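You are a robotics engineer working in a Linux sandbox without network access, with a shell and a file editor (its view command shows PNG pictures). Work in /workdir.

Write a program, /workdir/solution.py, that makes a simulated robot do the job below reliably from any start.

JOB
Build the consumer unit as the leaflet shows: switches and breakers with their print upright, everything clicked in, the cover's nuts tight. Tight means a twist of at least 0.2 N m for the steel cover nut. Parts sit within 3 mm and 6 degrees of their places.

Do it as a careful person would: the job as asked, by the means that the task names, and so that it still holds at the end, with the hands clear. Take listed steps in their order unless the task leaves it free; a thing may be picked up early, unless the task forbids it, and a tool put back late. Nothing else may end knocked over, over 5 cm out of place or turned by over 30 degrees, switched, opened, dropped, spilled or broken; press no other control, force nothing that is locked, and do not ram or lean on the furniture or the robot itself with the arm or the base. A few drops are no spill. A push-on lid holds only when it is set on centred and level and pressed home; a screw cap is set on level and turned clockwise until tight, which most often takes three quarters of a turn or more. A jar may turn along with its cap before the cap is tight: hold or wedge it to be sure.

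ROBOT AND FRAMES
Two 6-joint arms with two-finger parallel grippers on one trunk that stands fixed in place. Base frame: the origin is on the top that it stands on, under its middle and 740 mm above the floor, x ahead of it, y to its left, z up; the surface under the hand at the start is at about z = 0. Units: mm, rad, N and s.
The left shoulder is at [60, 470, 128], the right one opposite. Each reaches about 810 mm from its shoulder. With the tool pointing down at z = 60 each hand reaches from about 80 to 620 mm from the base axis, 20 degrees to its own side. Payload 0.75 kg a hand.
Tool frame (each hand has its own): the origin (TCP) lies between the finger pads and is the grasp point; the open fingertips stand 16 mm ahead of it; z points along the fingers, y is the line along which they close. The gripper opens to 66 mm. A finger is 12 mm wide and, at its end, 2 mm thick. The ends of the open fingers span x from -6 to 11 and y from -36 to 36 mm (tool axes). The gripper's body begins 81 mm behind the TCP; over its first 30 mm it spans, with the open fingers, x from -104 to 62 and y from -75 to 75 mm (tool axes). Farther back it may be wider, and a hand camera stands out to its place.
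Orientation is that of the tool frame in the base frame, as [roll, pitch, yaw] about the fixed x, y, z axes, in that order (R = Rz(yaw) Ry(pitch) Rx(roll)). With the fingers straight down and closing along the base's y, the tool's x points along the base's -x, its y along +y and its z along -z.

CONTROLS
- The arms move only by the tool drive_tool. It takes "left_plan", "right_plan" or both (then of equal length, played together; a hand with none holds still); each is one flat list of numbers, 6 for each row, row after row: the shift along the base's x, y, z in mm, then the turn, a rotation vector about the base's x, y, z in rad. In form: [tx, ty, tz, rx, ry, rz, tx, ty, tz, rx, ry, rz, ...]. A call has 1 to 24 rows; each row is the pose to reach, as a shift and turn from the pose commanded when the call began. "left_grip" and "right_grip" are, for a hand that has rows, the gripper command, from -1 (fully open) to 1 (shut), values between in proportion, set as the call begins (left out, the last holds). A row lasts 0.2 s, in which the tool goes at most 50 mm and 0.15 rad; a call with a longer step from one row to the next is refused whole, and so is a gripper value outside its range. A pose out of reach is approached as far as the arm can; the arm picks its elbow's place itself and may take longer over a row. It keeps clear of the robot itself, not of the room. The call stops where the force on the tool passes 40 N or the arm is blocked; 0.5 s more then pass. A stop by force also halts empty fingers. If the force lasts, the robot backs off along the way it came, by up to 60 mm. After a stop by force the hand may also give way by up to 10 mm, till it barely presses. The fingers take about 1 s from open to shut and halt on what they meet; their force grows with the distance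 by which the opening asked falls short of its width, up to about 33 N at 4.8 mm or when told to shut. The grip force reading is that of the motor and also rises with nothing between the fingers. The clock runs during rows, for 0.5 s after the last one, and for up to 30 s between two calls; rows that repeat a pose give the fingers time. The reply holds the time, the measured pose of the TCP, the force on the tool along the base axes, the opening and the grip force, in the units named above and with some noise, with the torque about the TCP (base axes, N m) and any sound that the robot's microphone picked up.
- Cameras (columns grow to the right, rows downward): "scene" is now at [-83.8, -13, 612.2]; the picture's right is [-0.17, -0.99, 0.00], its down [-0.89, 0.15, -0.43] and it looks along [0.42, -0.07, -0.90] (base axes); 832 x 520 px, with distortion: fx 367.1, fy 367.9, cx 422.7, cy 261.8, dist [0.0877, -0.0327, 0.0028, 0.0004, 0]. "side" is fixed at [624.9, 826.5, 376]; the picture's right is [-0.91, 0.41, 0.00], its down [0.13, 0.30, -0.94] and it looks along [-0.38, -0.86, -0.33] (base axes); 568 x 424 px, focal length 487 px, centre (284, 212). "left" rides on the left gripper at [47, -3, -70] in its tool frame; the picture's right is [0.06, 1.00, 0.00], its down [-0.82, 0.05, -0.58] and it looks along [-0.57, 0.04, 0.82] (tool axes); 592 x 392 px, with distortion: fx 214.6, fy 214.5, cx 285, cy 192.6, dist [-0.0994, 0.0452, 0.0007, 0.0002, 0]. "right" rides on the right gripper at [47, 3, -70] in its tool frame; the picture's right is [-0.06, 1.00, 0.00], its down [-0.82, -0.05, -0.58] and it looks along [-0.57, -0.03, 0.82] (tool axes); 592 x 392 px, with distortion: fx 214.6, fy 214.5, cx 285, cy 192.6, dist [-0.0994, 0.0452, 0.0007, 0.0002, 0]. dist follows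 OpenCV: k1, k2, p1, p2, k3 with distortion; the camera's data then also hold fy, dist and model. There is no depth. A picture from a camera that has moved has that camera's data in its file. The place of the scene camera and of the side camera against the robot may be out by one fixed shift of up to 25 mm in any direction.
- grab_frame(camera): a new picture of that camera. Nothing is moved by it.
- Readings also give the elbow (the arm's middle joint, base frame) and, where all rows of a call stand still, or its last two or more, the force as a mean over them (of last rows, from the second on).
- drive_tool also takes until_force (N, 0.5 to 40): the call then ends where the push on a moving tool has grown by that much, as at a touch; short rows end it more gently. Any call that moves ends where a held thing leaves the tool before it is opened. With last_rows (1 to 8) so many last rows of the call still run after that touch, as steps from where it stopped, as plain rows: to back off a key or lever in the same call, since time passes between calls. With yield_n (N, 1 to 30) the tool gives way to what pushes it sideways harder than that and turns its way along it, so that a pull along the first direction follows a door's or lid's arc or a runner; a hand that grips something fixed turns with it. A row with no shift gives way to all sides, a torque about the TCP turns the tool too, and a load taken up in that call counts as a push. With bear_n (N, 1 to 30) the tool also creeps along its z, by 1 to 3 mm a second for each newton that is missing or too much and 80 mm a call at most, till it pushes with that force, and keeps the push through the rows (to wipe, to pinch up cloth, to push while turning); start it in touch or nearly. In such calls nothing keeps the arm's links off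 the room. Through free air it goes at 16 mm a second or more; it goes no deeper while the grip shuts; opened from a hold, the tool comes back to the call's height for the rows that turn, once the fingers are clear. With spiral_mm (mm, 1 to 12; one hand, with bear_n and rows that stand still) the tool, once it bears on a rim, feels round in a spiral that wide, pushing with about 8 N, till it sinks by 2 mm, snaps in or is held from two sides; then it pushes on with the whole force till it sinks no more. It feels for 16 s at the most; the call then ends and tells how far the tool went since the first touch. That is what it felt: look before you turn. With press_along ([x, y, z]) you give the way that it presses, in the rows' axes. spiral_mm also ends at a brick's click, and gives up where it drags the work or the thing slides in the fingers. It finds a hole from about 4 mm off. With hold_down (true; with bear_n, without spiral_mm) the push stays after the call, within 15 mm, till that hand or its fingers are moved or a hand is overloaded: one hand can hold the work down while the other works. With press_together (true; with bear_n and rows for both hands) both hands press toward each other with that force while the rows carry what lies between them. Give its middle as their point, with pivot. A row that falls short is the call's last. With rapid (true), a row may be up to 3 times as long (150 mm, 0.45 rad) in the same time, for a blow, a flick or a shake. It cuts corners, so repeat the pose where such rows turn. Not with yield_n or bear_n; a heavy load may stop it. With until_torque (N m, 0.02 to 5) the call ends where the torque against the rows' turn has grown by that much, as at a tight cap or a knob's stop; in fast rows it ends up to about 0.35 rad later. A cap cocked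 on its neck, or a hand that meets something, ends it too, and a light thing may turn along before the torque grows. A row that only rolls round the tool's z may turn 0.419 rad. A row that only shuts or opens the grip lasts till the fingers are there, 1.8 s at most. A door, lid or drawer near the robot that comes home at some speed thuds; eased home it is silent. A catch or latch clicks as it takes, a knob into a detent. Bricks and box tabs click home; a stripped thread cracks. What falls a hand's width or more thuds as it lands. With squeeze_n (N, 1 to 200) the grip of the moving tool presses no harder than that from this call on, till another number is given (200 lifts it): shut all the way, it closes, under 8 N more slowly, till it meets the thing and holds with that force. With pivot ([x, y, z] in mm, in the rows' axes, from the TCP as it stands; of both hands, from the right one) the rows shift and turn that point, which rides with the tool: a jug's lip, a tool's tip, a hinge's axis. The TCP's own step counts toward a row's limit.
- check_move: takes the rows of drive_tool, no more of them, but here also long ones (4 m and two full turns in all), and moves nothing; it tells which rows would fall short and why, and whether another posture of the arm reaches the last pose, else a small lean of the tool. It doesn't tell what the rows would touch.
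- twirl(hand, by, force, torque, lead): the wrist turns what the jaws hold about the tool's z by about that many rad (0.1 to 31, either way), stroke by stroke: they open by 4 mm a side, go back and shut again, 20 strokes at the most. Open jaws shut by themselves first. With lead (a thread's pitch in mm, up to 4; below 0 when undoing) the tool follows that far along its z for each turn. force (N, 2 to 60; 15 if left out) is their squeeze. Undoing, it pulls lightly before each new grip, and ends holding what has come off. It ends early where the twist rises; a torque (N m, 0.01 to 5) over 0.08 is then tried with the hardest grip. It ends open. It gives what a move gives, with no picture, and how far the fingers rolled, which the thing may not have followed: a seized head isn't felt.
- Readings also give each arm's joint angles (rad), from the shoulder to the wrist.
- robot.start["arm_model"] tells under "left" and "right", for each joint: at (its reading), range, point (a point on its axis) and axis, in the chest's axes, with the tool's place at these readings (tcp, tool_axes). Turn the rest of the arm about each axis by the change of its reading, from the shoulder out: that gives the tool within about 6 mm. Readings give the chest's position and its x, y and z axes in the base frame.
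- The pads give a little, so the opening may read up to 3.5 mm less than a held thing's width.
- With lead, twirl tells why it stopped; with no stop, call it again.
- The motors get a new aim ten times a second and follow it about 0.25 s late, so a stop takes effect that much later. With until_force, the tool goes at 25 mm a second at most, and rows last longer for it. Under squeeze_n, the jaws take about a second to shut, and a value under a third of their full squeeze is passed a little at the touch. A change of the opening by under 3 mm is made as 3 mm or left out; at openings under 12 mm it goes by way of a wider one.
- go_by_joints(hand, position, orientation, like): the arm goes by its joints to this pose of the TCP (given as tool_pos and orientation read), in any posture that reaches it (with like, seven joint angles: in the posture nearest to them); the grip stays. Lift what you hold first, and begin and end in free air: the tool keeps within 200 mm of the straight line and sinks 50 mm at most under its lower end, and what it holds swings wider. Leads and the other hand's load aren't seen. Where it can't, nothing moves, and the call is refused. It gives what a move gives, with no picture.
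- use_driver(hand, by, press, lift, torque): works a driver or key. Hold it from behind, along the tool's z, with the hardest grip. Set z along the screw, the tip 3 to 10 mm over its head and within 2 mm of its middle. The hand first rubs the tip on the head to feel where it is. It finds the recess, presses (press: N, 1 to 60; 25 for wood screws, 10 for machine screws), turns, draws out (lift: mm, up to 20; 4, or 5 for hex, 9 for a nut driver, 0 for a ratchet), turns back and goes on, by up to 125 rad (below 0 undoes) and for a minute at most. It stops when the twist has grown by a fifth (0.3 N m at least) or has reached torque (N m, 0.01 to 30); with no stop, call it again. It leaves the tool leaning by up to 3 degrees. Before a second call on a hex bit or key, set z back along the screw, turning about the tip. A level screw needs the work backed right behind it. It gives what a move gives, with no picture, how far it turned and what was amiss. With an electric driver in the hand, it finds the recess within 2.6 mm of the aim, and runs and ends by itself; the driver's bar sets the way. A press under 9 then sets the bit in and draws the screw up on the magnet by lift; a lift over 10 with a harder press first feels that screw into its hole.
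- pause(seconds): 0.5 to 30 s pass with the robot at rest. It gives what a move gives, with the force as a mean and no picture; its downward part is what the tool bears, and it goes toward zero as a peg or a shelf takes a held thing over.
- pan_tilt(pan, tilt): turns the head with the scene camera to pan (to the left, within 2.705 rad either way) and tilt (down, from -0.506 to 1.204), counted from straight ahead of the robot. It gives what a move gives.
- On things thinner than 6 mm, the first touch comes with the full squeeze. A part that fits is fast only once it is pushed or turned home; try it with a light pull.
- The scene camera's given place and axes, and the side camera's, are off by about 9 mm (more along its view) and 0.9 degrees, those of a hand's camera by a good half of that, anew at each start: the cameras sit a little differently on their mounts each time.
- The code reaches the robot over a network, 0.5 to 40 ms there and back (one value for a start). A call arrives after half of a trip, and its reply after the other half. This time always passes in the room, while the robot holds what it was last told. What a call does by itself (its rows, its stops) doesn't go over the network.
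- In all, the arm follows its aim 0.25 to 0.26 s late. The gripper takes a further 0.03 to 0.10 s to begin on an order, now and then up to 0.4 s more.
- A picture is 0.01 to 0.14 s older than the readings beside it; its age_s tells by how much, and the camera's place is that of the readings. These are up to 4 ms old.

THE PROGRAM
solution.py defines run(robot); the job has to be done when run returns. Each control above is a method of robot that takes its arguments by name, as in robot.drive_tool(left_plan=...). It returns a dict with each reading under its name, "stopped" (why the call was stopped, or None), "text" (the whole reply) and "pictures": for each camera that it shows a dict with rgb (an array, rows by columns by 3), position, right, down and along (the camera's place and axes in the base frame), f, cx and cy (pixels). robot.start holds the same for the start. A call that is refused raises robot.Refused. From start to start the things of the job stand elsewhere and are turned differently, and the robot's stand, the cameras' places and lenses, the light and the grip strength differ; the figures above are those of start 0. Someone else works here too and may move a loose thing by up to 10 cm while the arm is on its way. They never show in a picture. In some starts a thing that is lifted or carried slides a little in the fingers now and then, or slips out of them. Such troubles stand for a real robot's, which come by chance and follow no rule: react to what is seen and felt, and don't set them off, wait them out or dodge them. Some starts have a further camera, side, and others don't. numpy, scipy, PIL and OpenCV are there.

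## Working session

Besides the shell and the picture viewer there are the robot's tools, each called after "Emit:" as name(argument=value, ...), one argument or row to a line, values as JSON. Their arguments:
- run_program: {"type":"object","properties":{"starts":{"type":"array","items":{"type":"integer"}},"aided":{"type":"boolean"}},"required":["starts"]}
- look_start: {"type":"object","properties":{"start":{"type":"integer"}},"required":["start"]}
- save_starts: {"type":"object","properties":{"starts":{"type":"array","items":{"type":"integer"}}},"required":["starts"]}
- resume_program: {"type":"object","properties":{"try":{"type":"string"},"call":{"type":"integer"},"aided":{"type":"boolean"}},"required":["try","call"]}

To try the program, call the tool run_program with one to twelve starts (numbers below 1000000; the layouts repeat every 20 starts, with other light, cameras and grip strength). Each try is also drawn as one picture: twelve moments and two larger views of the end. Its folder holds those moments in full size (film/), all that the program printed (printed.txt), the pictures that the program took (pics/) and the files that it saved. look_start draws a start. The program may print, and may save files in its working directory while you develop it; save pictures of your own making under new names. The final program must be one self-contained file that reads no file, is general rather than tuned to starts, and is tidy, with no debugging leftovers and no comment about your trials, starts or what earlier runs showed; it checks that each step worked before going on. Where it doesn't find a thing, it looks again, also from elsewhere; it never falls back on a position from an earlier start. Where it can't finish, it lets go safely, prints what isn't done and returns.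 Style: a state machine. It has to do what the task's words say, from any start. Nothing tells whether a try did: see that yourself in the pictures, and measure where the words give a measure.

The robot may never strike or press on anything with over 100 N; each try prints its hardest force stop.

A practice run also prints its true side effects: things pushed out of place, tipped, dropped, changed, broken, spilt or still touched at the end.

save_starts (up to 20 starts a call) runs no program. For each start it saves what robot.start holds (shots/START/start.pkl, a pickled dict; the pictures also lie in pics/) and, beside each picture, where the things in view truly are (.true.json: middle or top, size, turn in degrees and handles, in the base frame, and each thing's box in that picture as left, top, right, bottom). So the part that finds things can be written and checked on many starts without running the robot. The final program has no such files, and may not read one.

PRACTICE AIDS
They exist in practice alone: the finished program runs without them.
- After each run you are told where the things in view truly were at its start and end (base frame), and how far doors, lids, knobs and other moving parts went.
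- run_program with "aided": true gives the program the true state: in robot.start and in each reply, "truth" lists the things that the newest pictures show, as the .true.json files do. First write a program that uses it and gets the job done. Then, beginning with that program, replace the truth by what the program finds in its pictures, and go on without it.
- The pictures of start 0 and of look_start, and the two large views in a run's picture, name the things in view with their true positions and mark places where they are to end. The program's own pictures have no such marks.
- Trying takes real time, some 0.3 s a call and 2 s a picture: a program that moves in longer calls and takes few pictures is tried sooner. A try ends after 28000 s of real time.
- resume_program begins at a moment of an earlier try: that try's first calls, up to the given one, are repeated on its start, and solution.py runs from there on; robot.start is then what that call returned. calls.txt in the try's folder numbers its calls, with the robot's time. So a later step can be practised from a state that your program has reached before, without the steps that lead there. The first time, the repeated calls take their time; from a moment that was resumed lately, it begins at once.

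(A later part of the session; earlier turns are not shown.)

```bash
cd /workdir; cat src/j_job.py
```

```text
# ---------------------------------------------------------------- the job

HEAD_AIMS = ((0.0, 1.0), (0.3, 0.95), (-0.3, 0.95))
SWEEP = np.array([(x, y, 0) for y in (0, 230, -230, 420, -420) for x in (380, 200, 550)])
PRESSES = (20, 28, 34, 34, 38)
STROKE, TIGHT = 2.78, 0.42
PATIENCE = 70


class Job:
    """The state machine: each state is a method that does one thing and returns the next state.

    spent counts the states that the step at hand has gone through.
    """

    def __init__(self, robot):
        self.scene = Scene()
        self.rig = Rig(robot, self.scene)
        self.part = self.in_the_way = self.move = self.clicks = None
        self.last_seen = TABLE.mean(0)
        self.spent = collections.Counter()

    def run(self):
        state = self.prepare
        while state:
            self.spent[state.__name__] += 1
            if self.spent.total() > PATIENCE or self.spent['prepare'] > 6 or self.spent['search'] > 6:
                state = self.give_up
            try:
                state = state()
            except (Setback, np.linalg.LinAlgError) as setback:
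                print(f'Setback: {setback}')
                state = self.recover

    @property
    def wanted(self):
        return self.scene.steps[0][0]

    @property
    def holder(self):
        return next((arm for arm in self.rig.arms if arm.held), None)

    @property
    def clicked(self):
        """Whether a click was heard since the part came to its seat."""
        return self.clicks is not None and self.rig.clicks > self.clicks

    # Finding things

    def prepare(self):
        """Clears the head's view, and finds the mat, the base and the parts in it."""
        scene = self.scene
        for arm in self.rig.arms:
            arm.jump(arm.home)
        view = self.rig.overview(HEAD_AIMS[(self.spent['prepare'] - 1) % len(HEAD_AIMS)])
        if not scene.bench and (sighting := view.find_bench()):
            scene.bench = view.adopt(sighting)
        if not scene.bench or not (sighting := next(view.find([BASE], TABLE.mean(0), 620), None)):
            return self.prepare
        scene.base = view.adopt(sighting)
        view.take_stock(TABLE.mean(0), 620, False)
        return self.choose

    def calibrate(self):
        """Lets a hand find its fingers and the base, which ties its camera and its arm to the rest."""
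        arm, base = next(arm for arm in self.rig.arms if not arm.calibrated), self.scene.base
        for distance in (190, 150, 220):
            self.rig.aim_at(base.middle - 30 * UP, distance, [arm])
            if self.rig.look(arm).track(base):
                arm.calibrated = True
                return self.choose
        raise Setback(f'the {arm.side} hand does not see the base')

    def survey(self):
        """Looks from the head for what has been moved, or is still missing."""
        scene = self.scene
        if self.spent['recover'] > 1:
            self.rig.park()
        view = self.rig.overview()
        for thing in scene.things:
            if not thing.parent and (view.surface(thing).match < 0.7 or thing is scene.base and self.spent['recover']):
                view.follow_up(thing)
        view.take_stock(TABLE.mean(0), 620, True)
        return self.plan if self.holder else self.choose

    def choose(self):
        """Takes a part for the next step, leaving its like to the last seat of that kind; else one that may be it."""
        scene = self.scene
        if not all(arm.calibrated for arm in self.rig.arms):
            return self.calibrate
        self.in_the_way, family = None, next(family for family in FAMILIES if self.wanted in family)
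        parts = [part for part in scene.parts if part.kind is self.wanted] or [
            part for part in scene.parts if part.kind in family and not part.vantages
            and (scene.missing(part.kind) < 0 or self.spent['search'] > 1)]
        if all(part.misses > 1 + self.spent['search'] for part in parts):
            return self.search
        seats = [scene.base.pose @ seat for kind, seat in scene.steps if kind is self.wanted]
        self.part = min(parts, key=lambda part: (not self.is_in(part), part.misses // 2,
                                                 part.middle @ (seats[-1] - seats[0])[:3, 3]))
        return self.inspect

    def search(self):
        """Looks for a missing part, in turn from the head and with the hands all over the table."""
        kind, scene, rig = self.wanted, self.scene, self.rig
        if self.spent['search'] % 2:
            rig.park()
            rig.overview().take_stock(TABLE.mean(0), 620, True)
            return self.choose
        seat, missing = scene.base.pose @ scene.steps[0][1], scene.missing(kind)
        view = rig.look(rig.aim_at(seat[:3, 3], 130, rig.arms))
        view.follow_up(scene.base)
        sighting = Sighting(view, kind, shifted(seat, 3 * UP), spread(5, 10), view.placed(), tries=3)
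        if sighting.good and sighting.fit.match > 0.8:
            scene.parts.append(view.adopt(sighting))
        for spot in [np.append(self.last_seen[:2], 0), *sorted(SWEEP, key=lambda spot: norm(spot[:2] - self.last_seen[:2]))]:
            if scene.missing(kind) < missing:
                break
            rig.look(rig.aim_at(spot, 160, rig.arms)).take_stock(spot, 170, True)
        return self.choose

    def inspect(self):
        """Has a close look at the part and at what stands round it, and more looks if that leaves doubt."""
        part, scene = self.part, self.scene
        arm = self.rig.aim_at(part.middle, 65 + 0.7 * part.kind.shape.radius, self.rig.arms,
                              functools.partial(scene.blindness, part))
        view, eye = self.rig.look(arm), arm.camera.pose[:3, 3]
        part.vantages.append(eye)
        if not view.find_again(part, 20) and not view.find_again(part, 130):
            if len(part.vantages) % 2:
                return self.inspect
            self.lose(part)
            return self.choose
        for other in scene.things:
            if other is not part and norm(other.middle - part.middle) < 70 + other.kind.shape.radius:
                view.follow_up(other)
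        if part.untold(eye) > 0.12 and len(part.vantages) < 3:
            return self.inspect
        return self.plan

    def lose(self, part):
        self.last_seen = part.middle
        self.scene.parts.remove(part)

    # Moving a part

    def next_move(self, seat):
        for least in (1.0, -1.5):
            if move := Planner(self.scene, self.rig.arms, self.part, seat, least, self.spent['recover']).next_move():
                return move
        return None

    def plan(self):
        """Finds the next move toward the seat; for a wrong part in the hand, or one in the way, toward a free spot."""
        part = self.part
        if part.kind is not self.wanted and not self.holder and part is not self.in_the_way:
            return self.choose
        self.move = self.next_move(self.scene.steps[0][1] if part.kind is self.wanted else None)
        if self.move:
            return getattr(self, self.move.action)
        if self.holder or part is self.in_the_way:
            raise Setback(f'no way was found to move the {part.kind.name}')
        return self.make_room

    def make_room(self):
        """Turns to one of the nearest neighbours of a part that can't be gripped."""
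        beads = apply(self.part.pose, self.part.kind.beads)
        gaps = {other: other.kind.shape.distance(apply(inverse(other.pose), beads)).min()
                for other in self.scene.parts if other is not self.part}
        near = sorted((other for other in gaps if gaps[other] < 50), key=gaps.get)
        if not near or self.spent['make_room'] % 3 == 1:
            raise Setback(f'no way was found to move the {self.part.kind.name}')
        self.part = self.in_the_way = near[self.spent['make_room'] // 3 % len(near)]
        return self.inspect

    def pick(self):
        (_, arm, grip, station, _), part, rig = self.move, self.part, self.rig
        part.local = station.at
        rig.travel(arm, station.empty.path[-1])
        if not rig.look(arm).track(part, NUDGE):
            return self.inspect
        station = Station(rig.room(arm, part), arm.side, part.kind, part.pose, grip, station.least - 1)
        if np.isinf(station.cost):
            return self.plan
        self.grasp(arm, grip, station.opening)
        if self.is_in(part) and np.isfinite(grip.seating):
            self.move, self.clicks = self.move._replace(station=station), rig.clicks
            return self.tighten if part.kind is NUT else self.press
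        arm.follow(np.vstack([arm.q, station.laden.path[1:]]), 12)
        self.watch(arm)
        return self.plan

    def grasp(self, arm, grip, opening):
        """Brings the open fingers round the part, under the camera's eye, and shuts them."""
        part, tool = self.part, grip.tool
        before = shifted(tool, -(reach_in(part.kind, tool) + 4) * tool[:3, 2])
        part.misses += 1
        arm.jaws(opening)
        arm.glide([part.pose @ before])
        if not self.rig.look(arm).track(part, NUDGE):
            raise Setback(f'the {part.kind.name} is not where it was')
        arm.align(arm.tool, part.pose @ before, sizes((2.5, 1.5, 4), 2.5), 3)
        arm.glide([part.pose @ shifted(tool, -3 * tool[:3, 2])])
        self.rig.look(arm).track(part, NUDGE)
        arm.align(arm.tool, part.pose @ tool, sizes((1.0, 1.2, 1.3), 1.5))
        arm.jaws(0)
        if not -4.5 < arm.opening - grip.width < 3:
            raise Setback(f'the fingers shut to {arm.opening} mm on the {part.kind.name}')
        held = inverse(arm.tool.pose) @ part.pose
        held = pose(rot_between(held[:3, :3] @ tool[:3, 1], Y)) @ shifted(held, -Y * apply(held, tool[:3, 3])[1])
        self.rig.other(arm).held = None
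        part.put(held, spread((1.5, 0.5, 1.5), (1.5, 4, 1.5)), arm.tool)
        arm.held, arm.grip, part.misses = part, grip, 0

    def watch(self, arm):
        """Checks that the part is still in the fingers, measures how it sits there, and returns the view."""
        part, view = arm.held, self.rig.look(arm)
        about_tips = lever(part.local[:3, 3] - TIP)
        part.loosen(about_tips @ spread((0.5, 0.1, 0.5), (0.3, 1.5, 0.3)) @ about_tips.T)
        if arm.emptied:
            raise Setback(f'the {part.kind.name} has left the fingers')
        for swing in (10, 30):
            if view.track(part, about_tips @ spread((5, 0.5, 5), (3, swing, 3)) @ about_tips.T):
                break
        return view

    def let_go(self, arm, opening):
        """Opens the fingers and draws them off the part."""
        part = self.part
        arm.held = None
        arm.jaws(opening)
        way = Exit(self.rig.room(arm, part), arm.side, part.kind, part.pose, arm.tool.pose, arm.opening, False)
        if way.path is None:
            arm.glide([shifted(arm.tool.pose, -40 * arm.tool.pose[:3, 2])])
        else:
            arm.follow(way.path, 12)

    def set_down(self):
        (_, arm, _, station, _), part, at = self.move, self.part, self.move.station.at
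        self.rig.travel(arm, station.laden.path[-1])
        self.watch(arm)
        if self.has_slid():
            return self.plan
        arm.glide([shifted(at, 6 * UP) @ inverse(part.local)])
        arm.align(part, shifted(at, 6 * UP), sizes((5, 5, 3), (1.5, 1.5, 180)), 3)
        if arm.lower(part, shifted(at, -2 * UP)) > 7:
            raise Setback(f'the {part.kind.name} does not come down')
        part.put(*self.scene.laid(part.kind, at[:3, :3], part.middle, 3, 4))
        self.in_the_way = None
        self.let_go(arm, station.opening)
        return self.plan if self.rig.look(arm).track(part, NUDGE) else self.inspect

    def has_slid(self):
        """Whether the part sits so differently in the fingers that the planned move no longer holds."""
        return (np.abs(difference(inverse(self.part.local), self.move.grip.tool)) > sizes(4, 6)).any()

    def hand_over(self):
        giver, (_, taker, grip, _, _), part, rig = self.move.arm, self.move.taker, self.part, self.rig
        rig.travel(giver, joints_for(giver.side, self.move.station.tool))
        self.watch(giver)
        station = Station(rig.room(taker, part), taker.side, part.kind, part.pose, grip, 1.0, lifts=False)
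        if np.isinf(station.cost):
            raise Setback(f'the {taker.side} hand has no room to take the {part.kind.name}')
        rig.travel(taker, station.empty.path[-1])
        if not rig.look(taker).track(part):
            raise Setback(f'the {taker.side} hand does not see the {part.kind.name}')
        self.grasp(taker, grip, station.opening)
        self.let_go(giver, giver.grip.width + 12)
        self.watch(taker)
        return self.plan

    # Building it in

    def seat_of(self, part):
        """The pose in the base, among those that look the same, at which a part would be seated."""
        seats, local = self.scene.steps[0][1] @ part.kind.same, inverse(self.scene.base.pose) @ part.pose
        return seats[(seats[:, :3, :3] * local[:3, :3]).sum((1, 2)).argmax()]

    def off_seat(self, part):
        """The step from its seat to where a part is, in the base's axes."""
        step = difference(inverse(self.scene.base.pose) @ part.pose, self.seat_of(part))
        return step * (1, 1, 1, 1, 1, not part.kind.round)

    def is_in(self, part):
        """Whether a part is inside what guides it to its seat."""
        step = self.off_seat(part)
        return part.kind is self.wanted and step[2] < part.kind.entry.inside and (np.abs(step) < sizes((4, 4, 99), 7)).all()

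    def over_seat(self, offset):
        """The held part's pose at an offset from its seat."""
        return self.scene.base.pose @ shifted(self.seat_of(self.part), offset + X * self.part.kind.entry.aside)

    def find_seat(self, arm):
        """Measures the held part and the base in one picture, and returns the view."""
        base, view = self.scene.base, self.watch(arm)
        base.loosen(spread((0.3, 0.3, 0), (0, 0, 0.1)))
        if not view.track(base, NUDGE):
            raise Setback('the base is not where it was')
        return view

    def seat(self):
        """Brings the part over its seat, making sure once more that it is the right one and the right way round."""
        arm, part = self.move.arm, self.part
        self.rig.travel(arm, self.move.station.laden.path[-1])
        view = self.find_seat(arm)
        if part.kind.flips:
            known = view.sight(part)
            best = view.best_way_round(view.sight(part, or_twin=True), part)
            if best.good and best.merit > known.merit + 0.15 * abs(known.merit):
                part.kind, part.local = best.kind, inverse(arm.tool.pose) @ best.pose
                arm.grip = arm.grip._replace(tool=inverse(part.local))
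                return self.plan
        if self.has_slid():
            return self.plan
        aside, low = 6 * X * (part.kind in MODULES), part.kind.entry.meets + 6
        heights = (max(self.off_seat(part)[2] - 10, low + 5), low)
        arm.glide([self.over_seat(aside + height * UP) @ inverse(part.local) for height in heights])
        self.clicks = self.rig.clicks
        return self.insert

    def insert(self):
        """Lines the part up just above what guides it in and lowers it; each new attempt aims a little differently."""
        arm, part, attempt = self.move.arm, self.part, self.spent['insert'] - 1
        entry, stray = part.kind.entry, rot_z(2.4 * attempt) @ Y * min(attempt, 1)
        for _ in range(3):
            self.find_seat(arm)
            before = arm.linkage.q
            arm.align(part, self.over_seat(stray + (entry.meets + 3) * UP), entry.tolerance)
            if norm(arm.linkage.q - before) < 0.02:
                break
        arm.lower(part, self.over_seat(stray - 2.5 * UP))
        self.find_seat(arm)
        if self.clicked or self.is_in(part):
            return self.tighten if part.kind is NUT else self.press
        return self.lift

    def lift(self):
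        """Lifts a part that did not go in, to try again; every third time it is gripped anew."""
        arm, part = self.move.arm, self.part
        arm.glide([shifted(arm.tool.pose, (part.kind.entry.meets + 4 - min(self.off_seat(part)[2], 4)) * UP)], 5, False)
        if self.spent['lift'] % 3 and np.isfinite(arm.actual_grip().seating):
            return self.insert
        arm.grip = arm.grip._replace(seating=np.inf)
        raise Setback(f'the {part.kind.name} does not go into its seat')

    def press(self):
        """Presses the part home, harder and harder till it clicks, if it is one that does."""
        arm, clicks = self.move.arm, self.part.kind.entry.clicks
        force = PRESSES[0]
        for wanted in PRESSES[1:] + PRESSES[-1:]:
            if self.clicked or arm.bear(force) or not clicks:
                break
            force += np.clip(wanted - arm.force[2], 0, 14)
        arm.bear(2)
        return self.release if self.clicked or not clicks else self.lift

    def tighten(self):
        """Screws the nut down stroke by stroke, till the wrist's torque shows that it is tight."""
        arm = self.move.arm
        for _ in range(14):
            arm.bear(3.5)
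            if arm.roll(STROKE, until_torque=0.2) and arm.wring(TIGHT):
                return self.release
            arm.bear(0)
            arm.jaws(arm.grip.width + 6.5)
            arm.roll(-STROKE)
            arm.jaws(0)
            if arm.emptied:
                break
        self.release()
        self.part.put(self.part.pose, spread(4, 3))
        raise Setback('the nut does not get tight')

    def release(self):
        part, seat = self.part, self.seat_of(self.part)
        part.put(seat, spread(2, 3), self.scene.base)
        self.let_go(self.move.arm, self.move.station.opening - 4 * (part.kind is NUT))
        return self.check

    def check(self):
        """Ticks the step off if the part has clicked in or is seen in its seat."""
        part, scene = self.part, self.scene
        view = self.rig.look(self.move.arm)
        scene.base.loosen(spread((1, 1, 0), (0, 0, 0.4)))
        view.track(scene.base, NUDGE)
        seen = view.track(part, spread(4, 8)) and (np.abs(self.off_seat(part)) < sizes((3, 3, 3.5 + (part.kind is NUT)), 6)).all()
        if not (seen or self.clicked and part.kind.entry.clicks):
            part.put(part.pose, spread(3, 3))
            raise Setback(f'the {part.kind.name} is not seen in its seat')
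        scene.build_in(part)
        self.spent.clear()
        self.clicks = None
        for part in scene.parts:
            part.vantages.clear()
        return self.survey if scene.steps else self.finish

    # When things go wrong, and at the end

    def recover(self):
        """Gets the hands clear, so that the step can be taken up again from what is seen."""
        if not self.scene.base:
            return self.prepare
        if self.clicked and self.part.kind.entry.clicks:
            return self.release if self.holder else self.check
        if self.part and self.part.parent is self.scene.base:
            self.part.put(self.part.pose, spread(3, 3))
        if arm := self.holder:
            arm.jaws(0)
            if arm.emptied:
                arm.held = None
                self.lose(self.part)
        for arm in sorted(self.rig.arms, key=lambda arm: bool(arm.held)):
            self.rig.withdraw(arm)
        self.clicks = None
        return self.survey

    def give_up(self):
        """Sets down what a hand holds, and tells what is not done."""
        for _ in range(3):
            with contextlib.suppress(Setback):
                if self.holder:
                    self.rig.withdraw(self.holder)
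                    self.move = self.next_move(None)
                    if self.move:
                        getattr(self, self.move.action)()
        with contextlib.suppress(Setback):
            if arm := self.holder:
                arm.lower(arm.held, arm.held.kind.resting(arm.held.pose[:3, :3], arm.held.middle, 0))
                self.let_go(arm, OPEN)
        print('Not done:', ', '.join(kind.name for kind, _ in self.scene.steps))
        return self.finish()

    def finish(self):
        with contextlib.suppress(Setback):
            if self.scene.base:
                self.rig.park()
        return None


def run(robot):
    Job(robot).run()
```

```bash
cd /workdir; cat src/i_arm.py
```

```text
# ---------------------------------------------------------------- driving the arms

STIFFNESS = np.array([43, 265, 227, 78, 37, 10.4])
RUB, RUB_PER_LOAD = np.array([4.5, 3.5, 2.5, 5, 3.7, 6.7]) / 1000, np.array([0, 1.5, 2.2, 0, 0, 0]) / 1000
AIM_NOISE = 0.0025
WOBBLE = spread(1.2, 0.35)
SUBSETS = np.array(list(itertools.product((0, 1), repeat=6)))


class Setback(Exception):
    """Something did not go as it should."""


class Lag:
    """How far an arm's joints trail their aims, by their load and by friction; learnt as they move."""

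    def __init__(self):
        self.gains = np.tile([0.0, 1.0, 1.0], (6, 1))
        self.doubt = np.tile(np.diag([0.002, 0.2, 0.3]) ** 2, (6, 1, 1))

    @staticmethod
    def terms(loads, way):
        return np.column_stack([np.ones(6), -0.75 * loads / STIFFNESS, (RUB + RUB_PER_LOAD * np.abs(loads)) * way])

    def at(self, loads, way):
        return (self.terms(loads, way) * self.gains).sum(1)

    def learn(self, loads, way, lag):
        terms, surprise = self.terms(loads, way), np.clip(lag - self.at(loads, way), -0.01, 0.01)
        for j in np.flatnonzero(np.abs(way) > 0.9):
            self.doubt[j] += np.diag([0.0003, 0.005, 0.02]) ** 2
            across = self.doubt[j] @ terms[j]
            gain = across / (terms[j] @ across + AIM_NOISE ** 2)
            self.gains[j] += gain * surprise[j]
            self.doubt[j] -= np.outer(gain, across)


class Arm:
    """An arm with its gripper and camera. Its joint angles q are those that give the tool's true pose.

    It is adrift after a stop, which leaves it unclear what it was last told.
    """

    def __init__(self, rig, side):
        belief, start = rig.scene.belief, rig.robot.start
        self.rig, self.side, self.lag = rig, side, Lag()
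        self.held = self.grip = self.commanded = None
        self.calibrated = self.shut = self.adrift = False
        self.linkage = Linkage(belief, side)
        self.wobble = Frame(belief, np.eye(4), WOBBLE, self.linkage)
        self.tool = Frame(belief, np.eye(4), spread(1.2, 0.35), self.wobble)
        self.read(start)
        mount = inverse(self.reading) @ camera_pose(start['pictures'][side])
        into = lever(np.zeros(3), mount[:3, :3])
        self.camera = Camera(belief, side, mount, into @ spread((5, 5, 9), 0.5) @ into.T, self.tool)
        self.home = joints_for(side, pose(pointing(0), SHOULDERS[side] * (5, 1, 1.8)))

    @property
    def q(self):
        return joints_for(self.side, self.tool.pose)

    @property
    def emptied(self):
        """Whether the fingers have shut farther than the grip on the part allows."""
        return self.opening < self.grip.width - 5

    def read(self, reply):
        self.opening, self.force = reply[f'{self.side}_gripper_width'], np.array(reply[f'{self.side}_force'])
        self.reading = pose(Rotation.from_euler('xyz', reply[f'{self.side}_orientation']).as_matrix(),
                            reply[f'{self.side}_tool_pos'])
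        self.twist = -self.reading[:3, 2] @ reply[f'{self.side}_ft_torque']
        q = joints_for(self.side, self.reading)
        moved = norm(q - self.linkage.q)
        self.linkage.read(q)
        if moved > 0.005:
            kept = math.exp(-moved / 2)
            self.wobble.local = blend(np.eye(4), self.wobble.local, kept)
            self.wobble.belief.fade(self.wobble, kept, WOBBLE * (1 - kept ** 2) + spread(0.15, 0.05))

    def beads(self):
        hand = hand_beads(round(self.opening))
        return np.vstack([hand, carried(self.held.kind, self.held.local)]) if self.held else hand

    def shapes(self):
        posture = self.linkage.posture
        return [(HAND_SHAPE, self.tool.pose), (fingers(self.opening), self.tool.pose),
                (FOREARM_SHAPE, pose(posture.forearm, posture.elbow)),
                (UPPER_ARM_SHAPE, pose(posture.upper_arm, posture.shoulder))]

    def actual_grip(self):
        """The grip as the part truly sits in the fingers; it won't do for seating if the part has slid far."""
        tool = inverse(self.held.local)
        slid = norm(apply(tool, TIP) - apply(self.grip.tool, TIP)) > 9 or tool[2, 2] > -0.62
        return Grip(tool, self.grip.width, np.inf if slid else self.grip.seating)

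    def send(self, poses, turn=0.145, **options):
        """Commands the tool's readings through poses, a row each, and tells why it stopped short if it did."""
        rows, last = [], self.commanded
        for T in poses:
            step = difference(T, last)
            count = math.ceil(max(norm(step[:3]) / 49, norm(step[3:]) / turn, 0.5))
            rows, last = rows + [nudged(last, step * (i + 1) / count) for i in range(count)], T
        while rows:
            plan = [difference(T, self.commanded) for T in rows[:24]]
            plan = list(itertools.takewhile(lambda row: norm(row[3:]) < 2.85, plan))
            reply = self.rig.call('drive_tool', **{f'{self.side}_plan': np.ravel(plan).tolist()}, **options)
            if reply['stopped']:
                self.commanded, self.adrift = self.reading, True
                return reply['stopped']
            self.commanded, rows = rows[len(plan) - 1], rows[len(plan):]
        return None

    def drive(self, readings, ways, free=True):
        """Drives the joints through readings, aiming past them by their lag."""
        aims = [q + self.lag.at(Posture(self.side, q).loads(), way) for q, way in zip(readings, ways)]
        if stopped := self.send(Posture(self.side, aims + aims[-1:]).tool):
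            raise Setback(f'the {self.side} arm stopped: {stopped}')
        if free and not self.adrift:
            self.lag.learn(self.linkage.loads, ways[-1], aims[-1] - self.linkage.q)

    def readings_for(self, tools):
        q = joints_for(self.side, tools @ inverse(self.wobble.local @ self.tool.local))
        return q - [self.linkage.offsets(Posture(self.side, row).loads()) for row in q]

    def jump(self, q):
        """Goes straight to joint readings, which also settles what the arm was last told."""
        T, sign = Posture(self.side, q).tool, -np.sign(SHOULDERS[self.side][1])
        self.rig.call('go_by_joints', hand=self.side, position=T[:3, 3].tolist(),
                      orientation=Rotation.from_matrix(T[:3, :3]).as_euler('xyz').tolist(),
                      like=np.insert(q * (sign, 1, 1, sign, 1, sign), 2, 0).tolist())
        self.commanded, self.adrift = T, False

    def follow(self, path, pace, free=True):
        """Follows joint angles at a pace in mm a row, given for each of them, easing in and out."""
        lengths = norm(np.diff(path, axis=0) * levers(self.side, path), axis=1)
        steps = np.array([difference(B, A) for A, B in itertools.pairwise(Posture(self.side, path).tool)])
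        time = np.append(0, np.cumsum(1e-6 + np.max([lengths / np.broadcast_to(pace, len(path))[1:],
                                                     norm(steps[:, :3], axis=1) / 43, norm(steps[:, 3:], axis=1) / 0.13], 0)))
        shares = np.cumsum([0.5] + [1] * max(0, math.ceil(time[-1] - 1.12)) + [0.5, 0.12])
        rows = np.column_stack([np.interp(shares / shares[-1] * time[-1], time, q) for q in path.T])
        readings = self.readings_for(Posture(self.side, rows).tool)
        steps = np.diff([self.linkage.q, *readings], axis=0)
        steps[-1] += steps[-2]
        self.drive(readings, np.clip(steps / 0.002, -1, 1), free)

    def glide(self, goals, pace=12, free=True):
        """Moves the tool along straight lines to one pose after another."""
        line = [self.tool.pose]
        for goal in goals:
            line += [blend(line[-1], goal, share) for share in np.linspace(0, 1, 9)[1:]]
        path = joints_for(self.side, np.array(line))
        if leeway(path).min() < -0.15:
            raise Setback(f'the {self.side} arm can not go there')
        self.follow(path, pace, free)

    def align(self, frame, goal, tolerance, tries=6):
        """Nudges a frame that rides on the tool to a pose, by the fewest joints that will do."""
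        weights = lever(np.zeros(3), goal[:3, :3].T) / tolerance[:, None]
        for _ in range(tries):
            error = weights @ difference(goal, frame.pose)
            if np.abs(error).max() < 1:
                break
            slopes = weights @ self.linkage.posture.jacobian(frame.pose[:3, 3]) * SUBSETS[1:, None]
            steps = np.linalg.solve(slopes.transpose(0, 2, 1) @ slopes + 100 * np.eye(6), (error @ slopes)[..., None])
            left = ((error - (slopes @ steps)[..., 0]) ** 2).sum(1) + (slopes ** 2).sum((1, 2)) * AIM_NOISE ** 2 / 2
            if left.min() > 0.75 * error @ error:
                break
            step = steps[left.argmin(), :, 0]
            self.drive([self.linkage.q + step], [np.sign(step)])
        return np.abs(weights @ difference(goal, frame.pose)).max()

    def lower(self, frame, goal):
        """Lowers a frame that rides on the tool to a pose till it rests on something, and tells how far short it is."""
        above = difference(frame.pose, goal)[2]
        for height in np.linspace(above, 0, math.ceil(above / 7) + 1)[1:]:
            for _ in range(2):
                self.glide([shifted(goal, height * UP) @ inverse(frame.local)], 4, False)
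                if (above := difference(frame.pose, goal)[2]) < height + 4:
                    break
            else:
                break
        return above

    def bear(self, force):
        """Aims the joints, from where they stand, so that they push the held part down with a force."""
        torques = -force * self.linkage.posture.jacobian(self.held.middle)[2] / 1000
        aims = self.linkage.q + torques / STIFFNESS + self.lag.at(self.linkage.loads, 0.5 * np.tanh(torques / 0.3))
        return self.send([blend(self.commanded, Posture(self.side, aims).tool, share) for share in (0.5, 1, 1)])

    def roll(self, to, **options):
        """Turns the wrist alone to an angle, and tells why it stopped short if it did."""
        start = joints_for(self.side, self.commanded)[5]
        angles = np.linspace(0, to - start, math.ceil(abs(to - start) / 0.4) + 1)[1:]
        return self.send([self.commanded @ pose(rot_z(angle)) for angle in angles], 0.41, **options)

    def wring(self, twist):
        """Turns the wrist on in small steps till its torque reads that much, and tells whether it came to that."""
        for _ in range(10):
            step = min((twist - self.twist) / STIFFNESS[5], 0.05) + 0.015
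            self.roll(min(joints_for(self.side, self.commanded)[5] + step, 3.05))
            if self.twist > twist:
                return True
        return False

    def jaws(self, opening):
        self.shut = opening == 0
        self.send([self.commanded], **{f'{self.side}_grip': 1 - 2 * min(opening, OPEN) / OPEN})


class Rig:
    """The robot's controls, with what they tell kept up to date."""

    def __init__(self, robot, scene):
        self.robot, self.scene, self.clicks = robot, scene, 0
        self.arms = [Arm(self, side) for side in SHOULDERS]
        self.head = Camera(scene.belief, 'scene', np.eye(4), spread(16, 1))

    def call(self, control, **arguments):
        try:
            reply = getattr(self.robot, control)(**arguments)
        except self.robot.Refused as refusal:
            raise Setback(f'{control} was refused: {refusal}')
        if control != 'grab_frame':
            for arm in self.arms:
                arm.read(reply)
        self.clicks += any(line.startswith('heard:') and ('snap' in line or 'click' in line)
                           for line in reply['text'].splitlines())
        return reply

    def other(self, arm):
        return self.arms[arm is self.arms[0]]

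    def room(self, arm, without=None):
        """What an arm has to keep clear of."""
        other = self.other(arm)
        return Room.of(self.scene, without or arm.held).with_arm(Posture(other.side, other.q), other.opening)

    def travel(self, arm, goal):
        """Takes an arm to joint angles by a way that keeps clear, after the other arm has made room."""
        other = self.other(arm)
        if not other.held and goal is not arm.home and norm(other.q - other.home) > 0.2:
            self.travel(other, other.home)
        if arm.adrift:
            with contextlib.suppress(Setback):
                arm.jump(joints_for(arm.side, arm.commanded))
        room, beads = self.room(arm), arm.beads()
        corners = route(room, arm.side, arm.q, goal, beads)
        if corners is None:
            raise Setback(f'the {arm.side} arm finds no clear way')
        path = sampled(arm.side, corners, 14)
        arm.follow(path, np.clip(2 * room.clearance(*beads_at(arm.side, path, beads)) - 5, 12, 55))

    def park(self):
        for arm in self.arms:
            if norm(arm.q - arm.home) > 0.2:
                self.travel(arm, arm.home)

    def withdraw(self, arm):
        """Takes a hand away from whatever it is near: upward with its part, else backward and letting go."""
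        if arm.shut and not arm.held and arm.opening > 3:
            arm.jaws(arm.opening + 10)
        room = self.room(arm)
        if room.clearance(*beads_at(arm.side, arm.q[None], arm.beads()))[0] < 15:
            for way in [UP] * bool(arm.held) + [-arm.tool.pose[:3, 2], UP]:
                with contextlib.suppress(Setback):
                    return arm.glide([shifted(arm.tool.pose, 50 * way)], 8, False)

    def aim_at(self, point, distance, arms, blindness=lambda eye: 0):
        """Points the handiest of these arms at a point, from a distance, and returns it."""
        tools = np.array([pose(R, point - R @ (-0.2 * distance, 0, distance)) for R in (
            pointing(facing, lean) for facing in np.arange(12) * pi / 6 for lean in (0, 0.3, 0.6, 0.9))])
        options = []
        for arm in arms:
            q = joints_for(arm.side, tools)
            costs = strain(arm.side, tools, MAT_TOP) + 0.15 * norm(q - arm.q, axis=1)
            options += [(cost + blindness((tool @ arm.camera.local)[:3, 3]), arm, goal)
                        for cost, tool, goal in zip(costs, tools, q) if np.isfinite(cost)]
        for _, arm, goal in sorted(options, key=lambda option: option[0]):
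            if Room.of(self.scene, None).clearance(*beads_at(arm.side, goal[None], hand_beads(OPEN)))[0] > 22:
                self.travel(arm, goal)
                if arm.opening < OPEN - 3:
                    arm.jaws(OPEN)
                return arm
        if distance > 300:
            raise Setback('no hand can look there')
        return self.aim_at(point, distance + 40, arms, blindness)

    def shoot(self, camera):
        return self.call('grab_frame', camera=camera.name)['pictures'][camera.name]

    def overview(self, aim=None):
        """A view from the head, after turning it to a pan and tilt if these are given."""
        if aim:
            self.call('pan_tilt', pan=aim[0], tilt=aim[1])
        shot, robot = self.shoot(self.head), [shape for arm in self.arms for shape in arm.shapes()]
        if aim:
            self.head.put(camera_pose(shot), spread(16, 1))
            view = View(self.scene, self.head, shot, robot)
            self.head.balance(view.picture.colours(view.over_table()))
        return View(self.scene, self.head, shot, robot)

    def look(self, arm):
        """A view from a hand; until it is calibrated, its fingers and its colour cast are found in it first."""
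        shot, robot = self.shoot(arm.camera), self.other(arm).shapes()
        view = View(self.scene, arm.camera, shot, robot)
        if not arm.calibrated:
            fit = find_fingers(view.picture, arm.opening, inverse(arm.camera.local))
            if fit.match > 0.6:
                view.take(arm.tool, fit)
            arm.camera.balance(view.picture.colours(view.over_table()))
            view = View(self.scene, arm.camera, shot, robot)
        into = inverse(arm.camera.local)
        view.picture.blank_out(view.picture.covered([apply(into, c) for c, _ in finger_solids(arm.opening)], 3))
        return view
```

```bash
cd /workdir; cat src/f_view.py
```

```text
# ---------------------------------------------------------------- looking

TABLE = np.array([(85, -540), (670, 540)])
NUDGE = spread((5, 5, 0), (0, 0, 3))


def on_table(points):
    """Whether points lie over the table, and off the feet of the arms and of the camera's post."""
    flat = points[..., :2]
    feet = np.min([norm(flat - foot[:2], axis=-1) for foot in (*SHOULDERS.values(), np.zeros(2))], 0)
    return ((flat > TABLE[0]) & (flat < TABLE[1])).all(-1) & (feet > 125)


class Camera(Frame):
    def __init__(self, belief, name, local, doubt, parent=None):
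        super().__init__(belief, local, doubt, parent)
        self.name, self.gains = name, np.ones(3)

    def balance(self, colours):
        """Sets the gains so that the bright, nearly grey ones among these colours come out grey."""
        for width in (0.22, 0.1):
            red, blue, bright = tints(colours)
            grey = colours[(np.hypot(red, blue) < width) & (bright > 110) & (bright < 235)]
            if len(grey) > 20:
                change = np.median(grey[:, 1:2] / grey, axis=0)
                self.gains, colours = self.gains * change, colours * change


class Scene:
    """The things that are known, the ground under them, and the steps that are left."""

    def __init__(self):
        self.belief, self.steps = Belief(), list(STEPS)
        self.bench, self.base, self.parts = None, None, []

    @property
    def things(self):
        return [self.base] * bool(self.base) + self.parts

    def missing(self, kind):
        """How many more parts of a kind the steps call for than are known and not in doubt."""
        return sum(step[0] is kind for step in self.steps) - sum(part.kind is kind and part.misses < 2 for part in self.parts)

    def build_in(self, part):
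        """Ticks a step off, and makes its part one with the base."""
        kind, seat = self.steps.pop(0)
        self.parts.remove(part)
        self.base.kind = unit_of(self.base.kind.shape.solids + [(apply(seat, c), paint) for c, paint in kind.shape.solids])

    def ground(self, points, margin=0):
        points = np.asarray(points, float)[..., :2]
        if not self.bench:
            return np.zeros(points.shape[:-1])
        local = (points - self.bench.pose[:2, 3]) @ self.bench.pose[:2, :2]
        return MAT_TOP * ((local > BENCH.shape.low[:2] - margin) & (local < BENCH.shape.high[:2] + margin)).all(-1)

    def over_base(self, kind, T):
        """Whether a part at a pose reaches in over the base's rim."""
        if not kind.entry:
            return False
        local = apply(inverse(self.base.pose) @ T, kind.beads)
        return (np.abs(local[:, :2]) < BASE.shape.high[:2] - 6).all(1).any()

    def laid(self, kind, R, middle, shift, turn):
        """Where a thing comes to rest over a point, and the doubt about that, which is more on the mat's edge."""
        T = kind.resting(R, middle, 0)
        hull = apply(T, kind.shape.hull)
        feet = hull[hull[:, 2] < MAT_TOP - 1]
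        under = self.ground(feet + 4 * unit(feet - feet.mean(0)))
        if np.ptp(under) == 0:
            tilt = min(0.4, 17 / kind.shape.radius)
            return shifted(T, UP * under[0]), spread((shift, shift, 0.35), (tilt, tilt, turn))
        tilt = min(12, 450 / np.ptp(feet[:, :2], axis=0).min())
        return shifted(T, UP * (under.mean() + self.ground(middle)) / 2), spread((shift, shift, 4), (tilt, tilt, turn))

    def blindness(self, part, eye):
        """How poor the view of a part is from a place: hidden, untelling, or the same as an earlier one."""
        points = apply(part.pose, part.kind.shape.face[:20]) - eye
        others = [(thing.kind.shape, shifted(thing.pose, -eye)) for thing in self.things if thing is not part]
        hidden = (cast(others, unit(points))[0] < norm(points, axis=1)).mean()
        return 4 * hidden + 8 * part.untold(eye) + 2 * sum(norm(eye - vantage) < 70 for vantage in part.vantages)

    def settle(self, part):
        """Corrects the belief by the fact that a loose part touches the ground and doesn't sink into it."""
        if not part.kind.entry or part.parent or self.over_base(part.kind, part.pose):
            return
        for _ in range(3):
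            points = apply(part.pose, part.kind.beads)
            least, most = (points[:, 2] - self.ground(points, margin) for margin in (2.5, -2.5))
            gaps = least if least.min() > 0 else most
            if least.min() > 1.5 or most.min() < -1:
                self.belief.update(part.slopes(points[gaps.argmin()])[2:3], np.eye(1), -gaps.min(keepdims=True))


class Sighting:
    """A kind of part, fitted to a picture from a guess at its pose, and how well it suits the picture."""

    def __init__(self, view, kind, guess, doubt, others, or_twin=False, tries=1):
        eye, picture, fits = view.camera.pose, view.picture, []
        into = lever(np.zeros(3), eye[:3, :3].T)
        for seed in range(tries):
            fits.append(Fit(picture, kind.shape, inverse(eye) @ guess, into @ doubt @ into.T + spread(0.2, 0.1), others, seed))
            if fits[-1].match > 0.88 or not fits[-1].searched:
                break
        fit = max(fits, key=lambda fit: fit.match)
        if or_twin and kind in TWINS:
            kind = max(TWINS[kind], key=lambda twin: Surface(picture, twin.shape, fit.pose, others, 66.1).evidence)
        self.kind, self.fit, self.pose = kind, fit, eye @ fit.pose
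        self.surface = Surface(picture, kind.shape, fit.pose, others)
        self.good = fit.match > (0.78 if kind is NUT else 0.7) and self.surface.match > 0.6 and fit.support > 10
        self.merit = self.surface.evidence + 8 * (fit.hits - 0.6) @ (fit.outline.length * fit.outline.weight)
        if kind.round:
            self.merit *= fit.match / mottling(picture, kind.shape, fit.pose)


class Guesses:
    """A kind's stances over spots on the ground, scored by how much of the free picture they explain."""

    def __init__(self, view, kind, spots, pitch, free, rare):
        shape, picture = kind.shape, view.picture
        self.picture, self.kind, self.into = picture, kind, inverse(view.camera.pose)
        turned = (self.into[:3, :3] @ kind.stances).transpose(1, 0, 2)
        paint, edges = shape.face_paint[:80], np.flatnonzero(shape.sharp & ~shape.drawn)
        self.area = np.float32(shape.face_area * np.bincount(shape.face_paint)[paint] / np.bincount(paint)[paint])
        materials, layer = np.unique(paint, return_inverse=True)
        self.worth = np.array([picture.evidence(material) for material in materials])
        self.layer = np.int32(layer * len(free))
        self.face, self.normal = (np.float32(turned @ v[:80].T) for v in (shape.face - shape.middle, shape.face_normal))
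        edges = edges[np.argsort(shape.edge_lot[edges])[:110]]
        self.edge, self.run, self.left, self.right = (np.float32(turned @ v[edges].T) for v in (
            shape.edge - shape.middle, unit(shape.run), shape.left, shape.right))

        spots = np.column_stack([spots, view.scene.ground(spots)])
        around = spots + np.vstack([np.eye(3)[:2], -np.eye(3)[:2], [0, 0, 0]])[:, None] * shape.radius / 3
        around = apply(self.into, around + UP * kind.heights.mean())
        at = picture.index(*picture.pixel(*around.T))
        likely = ((self.worth[np.bincount(layer).argmax(), at] > 0.3) & free[at]).any(1)
        distance = np.median(norm(around[:, likely], axis=2)) if likely.any() else 1000
        self.edges = picture.edges(int(np.clip(0.8 * pitch * picture.f / distance, 2, 12)))
        stances = np.flatnonzero(rare | ~kind.rare)
        self.stance = np.tile(stances, likely.sum())
        self.middle = np.repeat(spots[likely], len(stances), 0) + kind.heights[self.stance, None] * UP
        self.score = np.zeros(len(self.stance))
        for count, least in ((16, 0.1), (48, 0.3)):
            self.keep(self.by_colour(np.arange(len(self.score)), free, count)[1] > least)
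        self.rescore(np.arange(len(self.score)), free)

    def keep(self, which):
        self.stance, self.middle, self.score = self.stance[which], self.middle[which], self.score[which]

    def batches(self, rows):
        """The guesses, some at a time: their stances, their middles and the directions from these to the camera."""
        for i in range(0, len(rows), 500):
            middle = np.float32(apply(self.into, self.middle[rows[i:i + 500]]))
            yield slice(i, i + 500), self.stance[rows[i:i + 500]], middle.T[..., None], -unit(middle).T[..., None]

    def by_colour(self, rows, free, count=80):
        """The evidence of the faces, and that for each square mm of them."""
        score, whole = np.zeros((2, len(rows)))
        for part, stance, middle, sight in self.batches(rows):
            area = np.maximum((self.normal[:, stance, :count] * sight).sum(0), 0) * self.area[:count]
            at = self.picture.index(*self.picture.pixel(*(middle + self.face[:, stance, :count])))
            score[part] = (area * free.take(at) * self.worth.take(self.layer[:count] + at)).sum(1)
            whole[part] = area.sum(1)
        return score, score / (whole + 1)

    def by_edges(self, rows, free):
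        """The share of the edges that show."""
        share = np.zeros(len(rows))
        for part, stance, middle, sight in self.batches(rows):
            left, right = ((normal[:, stance] * sight).sum(0) > 0 for normal in (self.left, self.right))
            points, run = middle + self.edge[:, stance], self.run[:, stance]
            u, v = run[:2] - points[:2] * (run[2] / np.maximum(points[2], 1))
            at, length = self.picture.index(*self.picture.pixel(*points)), np.sqrt(u * u + v * v + 1e-6)
            weight = ((left != right) + np.float32(0.3) * (left & right)) * length
            hits = (self.edges[0].take(at) * (v * v - u * u) - self.edges[1].take(at) * 2 * u * v) / length ** 2
            share[part] = (np.where(free.take(at), np.maximum(hits, 0), 0.25) * weight).sum(1) / (weight.sum(1) + 1e-6)
        return share

    def rescore(self, rows, free):
        colour, density = self.by_colour(rows, free)
        self.score[rows] = 0
        rows, colour = rows[density > 0.3], colour[density > 0.3]
        self.score[rows] = colour * np.maximum(self.by_edges(rows, free) - 0.15, 0) ** 1.5
        self.keep(self.score > 0)

    def take(self, place, reach):
        """Takes the guesses near a place out, and yields the best of those that differ."""
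        near = norm(self.middle[:, :2] - place[:2], axis=1) < reach
        rows, chosen = np.flatnonzero(near), []
        for row in rows[np.argsort(-self.score[rows])][:150]:
            R, middle = self.kind.stances[self.stance[row]], self.middle[row]
            if all(norm(middle - at) > 0.7 * reach or self.kind.turn_between(R, other) > 0.45 for other, at in chosen):
                chosen.append((R, middle))
                yield self.score[row] * 0.93 ** len(chosen), self.kind, R, middle
        self.keep(~near)


class View:
    """One picture, and what it tells about the scene. robot lists the shapes of the arms with their poses."""

    def __init__(self, scene, camera, shot, robot):
        self.scene, self.camera, self.shot = scene, camera, shot
        self.picture = Picture(shot, camera.gains)
        self.robot = [(shape, inverse(camera.pose) @ T) for shape, T in robot]

    def placed(self, without=None):
        into = inverse(self.camera.pose)
        return self.robot + [(thing.kind.shape, into @ thing.pose) for thing in self.scene.things if thing is not without]

    def slopes(self, frame, point):
        return (frame.slopes(point) if frame else 0) - self.camera.slopes(point)

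    def doubt(self, frame, point):
        slopes = self.slopes(frame, point)
        return slopes @ self.scene.belief.covariance @ slopes.T

    def sight(self, thing, slack=np.zeros((6, 6)), or_twin=False):
        into = lever(np.zeros(3), thing.parent.pose[:3, :3]) if thing.parent else np.eye(6)
        doubt = self.doubt(thing, thing.pose[:3, 3]) + into @ slack @ into.T
        return Sighting(self, thing.kind, thing.pose, doubt, self.placed(thing), or_twin, 3)

    def take(self, thing, fit):
        """Lets a fit of a thing correct the belief."""
        eye, distance = self.camera.pose, norm(fit.pose[:3, 3])
        floor = spread(0.1 + 0.0006 * distance, 0.1 + 5 / fit.shape.radius)
        floor[:3, :3] += np.outer(fit.pose[:3, 3], fit.pose[:3, 3]) * (0.002 + 0.1 / fit.shape.radius) ** 2
        softer = np.linalg.inv(np.eye(6) + fit.information @ floor)
        pull = fit.pull + fit.information @ difference(fit.pose, inverse(eye) @ thing.pose)
        slopes = lever(np.zeros(3), eye[:3, :3].T) @ self.slopes(thing, thing.pose[:3, 3])
        self.scene.belief.update(slopes, softer @ fit.information, softer @ pull)

    def track(self, thing, slack=None):
        """Corrects the belief by a thing where it is expected, or shifted within a slack; tells whether it showed."""
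        sighting = self.sight(thing)
        if slack is not None and not (sighting.good and sighting.fit.match > 0.85):
            wider = self.sight(thing, slack)
            if wider.good and (not sighting.good or wider.fit.match > sighting.fit.match + 0.04):
                sighting = wider
                thing.loosen(slack)
        if sighting.good:
            self.take(thing, sighting.fit)
            self.scene.settle(thing)
        return sighting.good

    def best_way_round(self, sighting, thing):
        """A sighting of a thing, or a better one with the thing turned end for end."""
        rivals = [Sighting(self, sighting.kind, sighting.pose @ flip, spread(2.5, 3), self.placed(thing), True, 2)
                  for flip in sighting.kind.flips]
        return max([sighting, *rivals], key=lambda rival: (rival.good, rival.merit))

    def on_ground(self, pixels):
        """Where the rays through pixels meet the table; far off for those that don't."""
        rays, eye = self.picture.rays(pixels) @ self.camera.pose[:3, :3].T, self.camera.pose[:3, 3]
        return eye[:2] + rays[..., :2] * eye[2] / np.maximum(-rays[..., 2:], 1e-3)

    def over_table(self):
        """Every third pixel of those that show the table or what lies on it."""
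        pixels = np.mgrid[:self.picture.width:3, :self.picture.height:3].reshape(2, -1).T
        return pixels[on_table(self.on_ground(pixels)) & self.picture.usable(pixels)]

    def find_bench(self):
        picture, pixels = self.picture, self.over_table()
        blue = picture.suits([MATERIAL['mat']])[MATERIAL['mat']].reshape(picture.valid.shape) > 0.5
        pixels = pixels[cv2.erode(blue.astype(np.uint8), np.ones((5, 5))).take(picture.index(*pixels.T)) > 0]
        if len(pixels) < 200:
            return None
        middle, size, angle = cv2.minAreaRect(np.float32(self.on_ground(pixels)))
        R = rot_z((radians(angle) + pi / 2 * (size[0] < size[1])) % pi - pi)
        guess = pose(R, np.array([*middle, MAT_TOP]) - R[:, 1] * BENCH.shape.middle[1])
        sighting = Sighting(self, BENCH, guess, spread((15, 15, 1), (0.1, 0.1, 2)) + self.doubt(None, guess[:3, 3]), [])
        return sighting if sighting.fit.match > 0.55 else None

    def free(self, without):
        """The pixels that neither the robot nor a known thing covers."""
        placed = self.placed(without) + [(BENCH.shape, inverse(self.camera.pose) @ self.scene.bench.pose)]
        solids = [apply(T, corners) for shape, T in placed for corners, material in shape.solids
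                  if material not in ('mat', 'wood')]
        return (self.picture.valid & ~self.picture.covered(solids, 1)).ravel()

    def find(self, kinds, centre, radius, without=None, rare=False, patience=4):
        """Yields the best sighting at each place near a point where something unexplained looks like these kinds."""
        scene, size = self.scene, kinds[0].shape.radius
        pitch, reach = max(4.0, size / 11), 8 + 0.3 * size
        spots = np.mgrid[-radius:radius:pitch, -radius:radius:pitch].reshape(2, -1).T
        spots = spots[(norm(spots, axis=1) <= radius) & on_table(spots + centre[:2])] + centre[:2]
        free = self.free(without)
        lists = [Guesses(self, kind, spots, pitch, free, rare) for kind in kinds]
        while patience and any(len(guesses.score) for guesses in lists):
            first = max(lists, key=lambda guesses: guesses.score.max(initial=0))
            place = first.middle[first.score.argmax()]
            tries = sorted((guess for guesses in lists for guess in guesses.take(place, reach)), key=lambda t: -t[0])
            sightings, others = [], self.placed(without)
            for score, kind, R, middle in tries[:8]:
                if score > 0.3 * tries[0][0]:
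                    guess, doubt = scene.laid(kind, R, middle, pitch, 8)
                    doubt += self.doubt(scene.bench, guess[:3, 3])
                    sightings.append(Sighting(self, kind, guess, doubt, others, or_twin=True))
            best = max(sightings, key=lambda sighting: sighting.merit)
            if not best.good:
                patience -= 1
                continue
            yield best
            free = self.free(without)
            for guesses in lists:
                guesses.rescore(np.flatnonzero(norm(guesses.middle - place, axis=1) < 170), free)

    def adopt(self, sighting, thing=None):
        """Makes a sighting a new loose thing, or the new state of a known one, and returns that."""
        scene, kind = self.scene, sighting.kind
        up = sighting.pose[:3, :3] @ max(kind.stances[:, 2], key=lambda up: up @ sighting.pose[2, :3])
        local, doubt = scene.laid(kind, rot_between(up, UP) @ sighting.pose[:3, :3],
                                  apply(sighting.pose, kind.shape.middle), 50, 20)
        askew = max(0.0, math.acos(min(up[2], 1)) - radians(3))
        doubt += spread((0, 0, askew * kind.shape.radius), math.degrees(askew))
        if scene.over_base(kind, sighting.pose):
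            local, doubt = sighting.pose, spread(10, 10)
        thing = thing or Thing(scene.belief, kind, local, doubt)
        thing.kind = kind
        thing.put(local, doubt)
        self.take(thing, sighting.fit)
        scene.settle(thing)
        return thing

    def find_again(self, thing, radius):
        """Looks afresh at what lies near a thing's place, and tells whether it is there."""
        kinds = (GROMMET, NUT) if thing.kind.round else (thing.kind,)
        sightings = [self.sight(thing, or_twin=True),
                     *itertools.islice(self.find(kinds, thing.middle, radius, thing, True, 2), 1)]
        best = self.best_way_round(max(sightings, key=lambda sighting: (sighting.good, sighting.merit)), thing)
        return best.good and bool(self.adopt(best, thing))

    def surface(self, thing):
        return Surface(self.picture, thing.kind.shape, inverse(self.camera.pose) @ thing.pose, self.placed(thing))

    def follow_up(self, thing):
        """Tracks a loose thing whose place is in plain view; looks round for it if it has gone, and at last forgets it."""
        if self.surface(thing).share > 0.5:
            thing.misses = 0 if self.track(thing, NUDGE) or self.find_again(thing, 130) else thing.misses + 1
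            if thing.misses > 2 and thing in self.scene.parts:
                self.scene.parts.remove(thing)

    def take_stock(self, centre, radius, rare):
        """Adopts the missing parts that show near a point."""
        for family in FAMILIES:
            found = self.find(family, centre, radius, rare=rare)
            while max(map(self.scene.missing, family)) > 0 and (sighting := next(found, None)):
                self.scene.parts.append(self.adopt(sighting))
```

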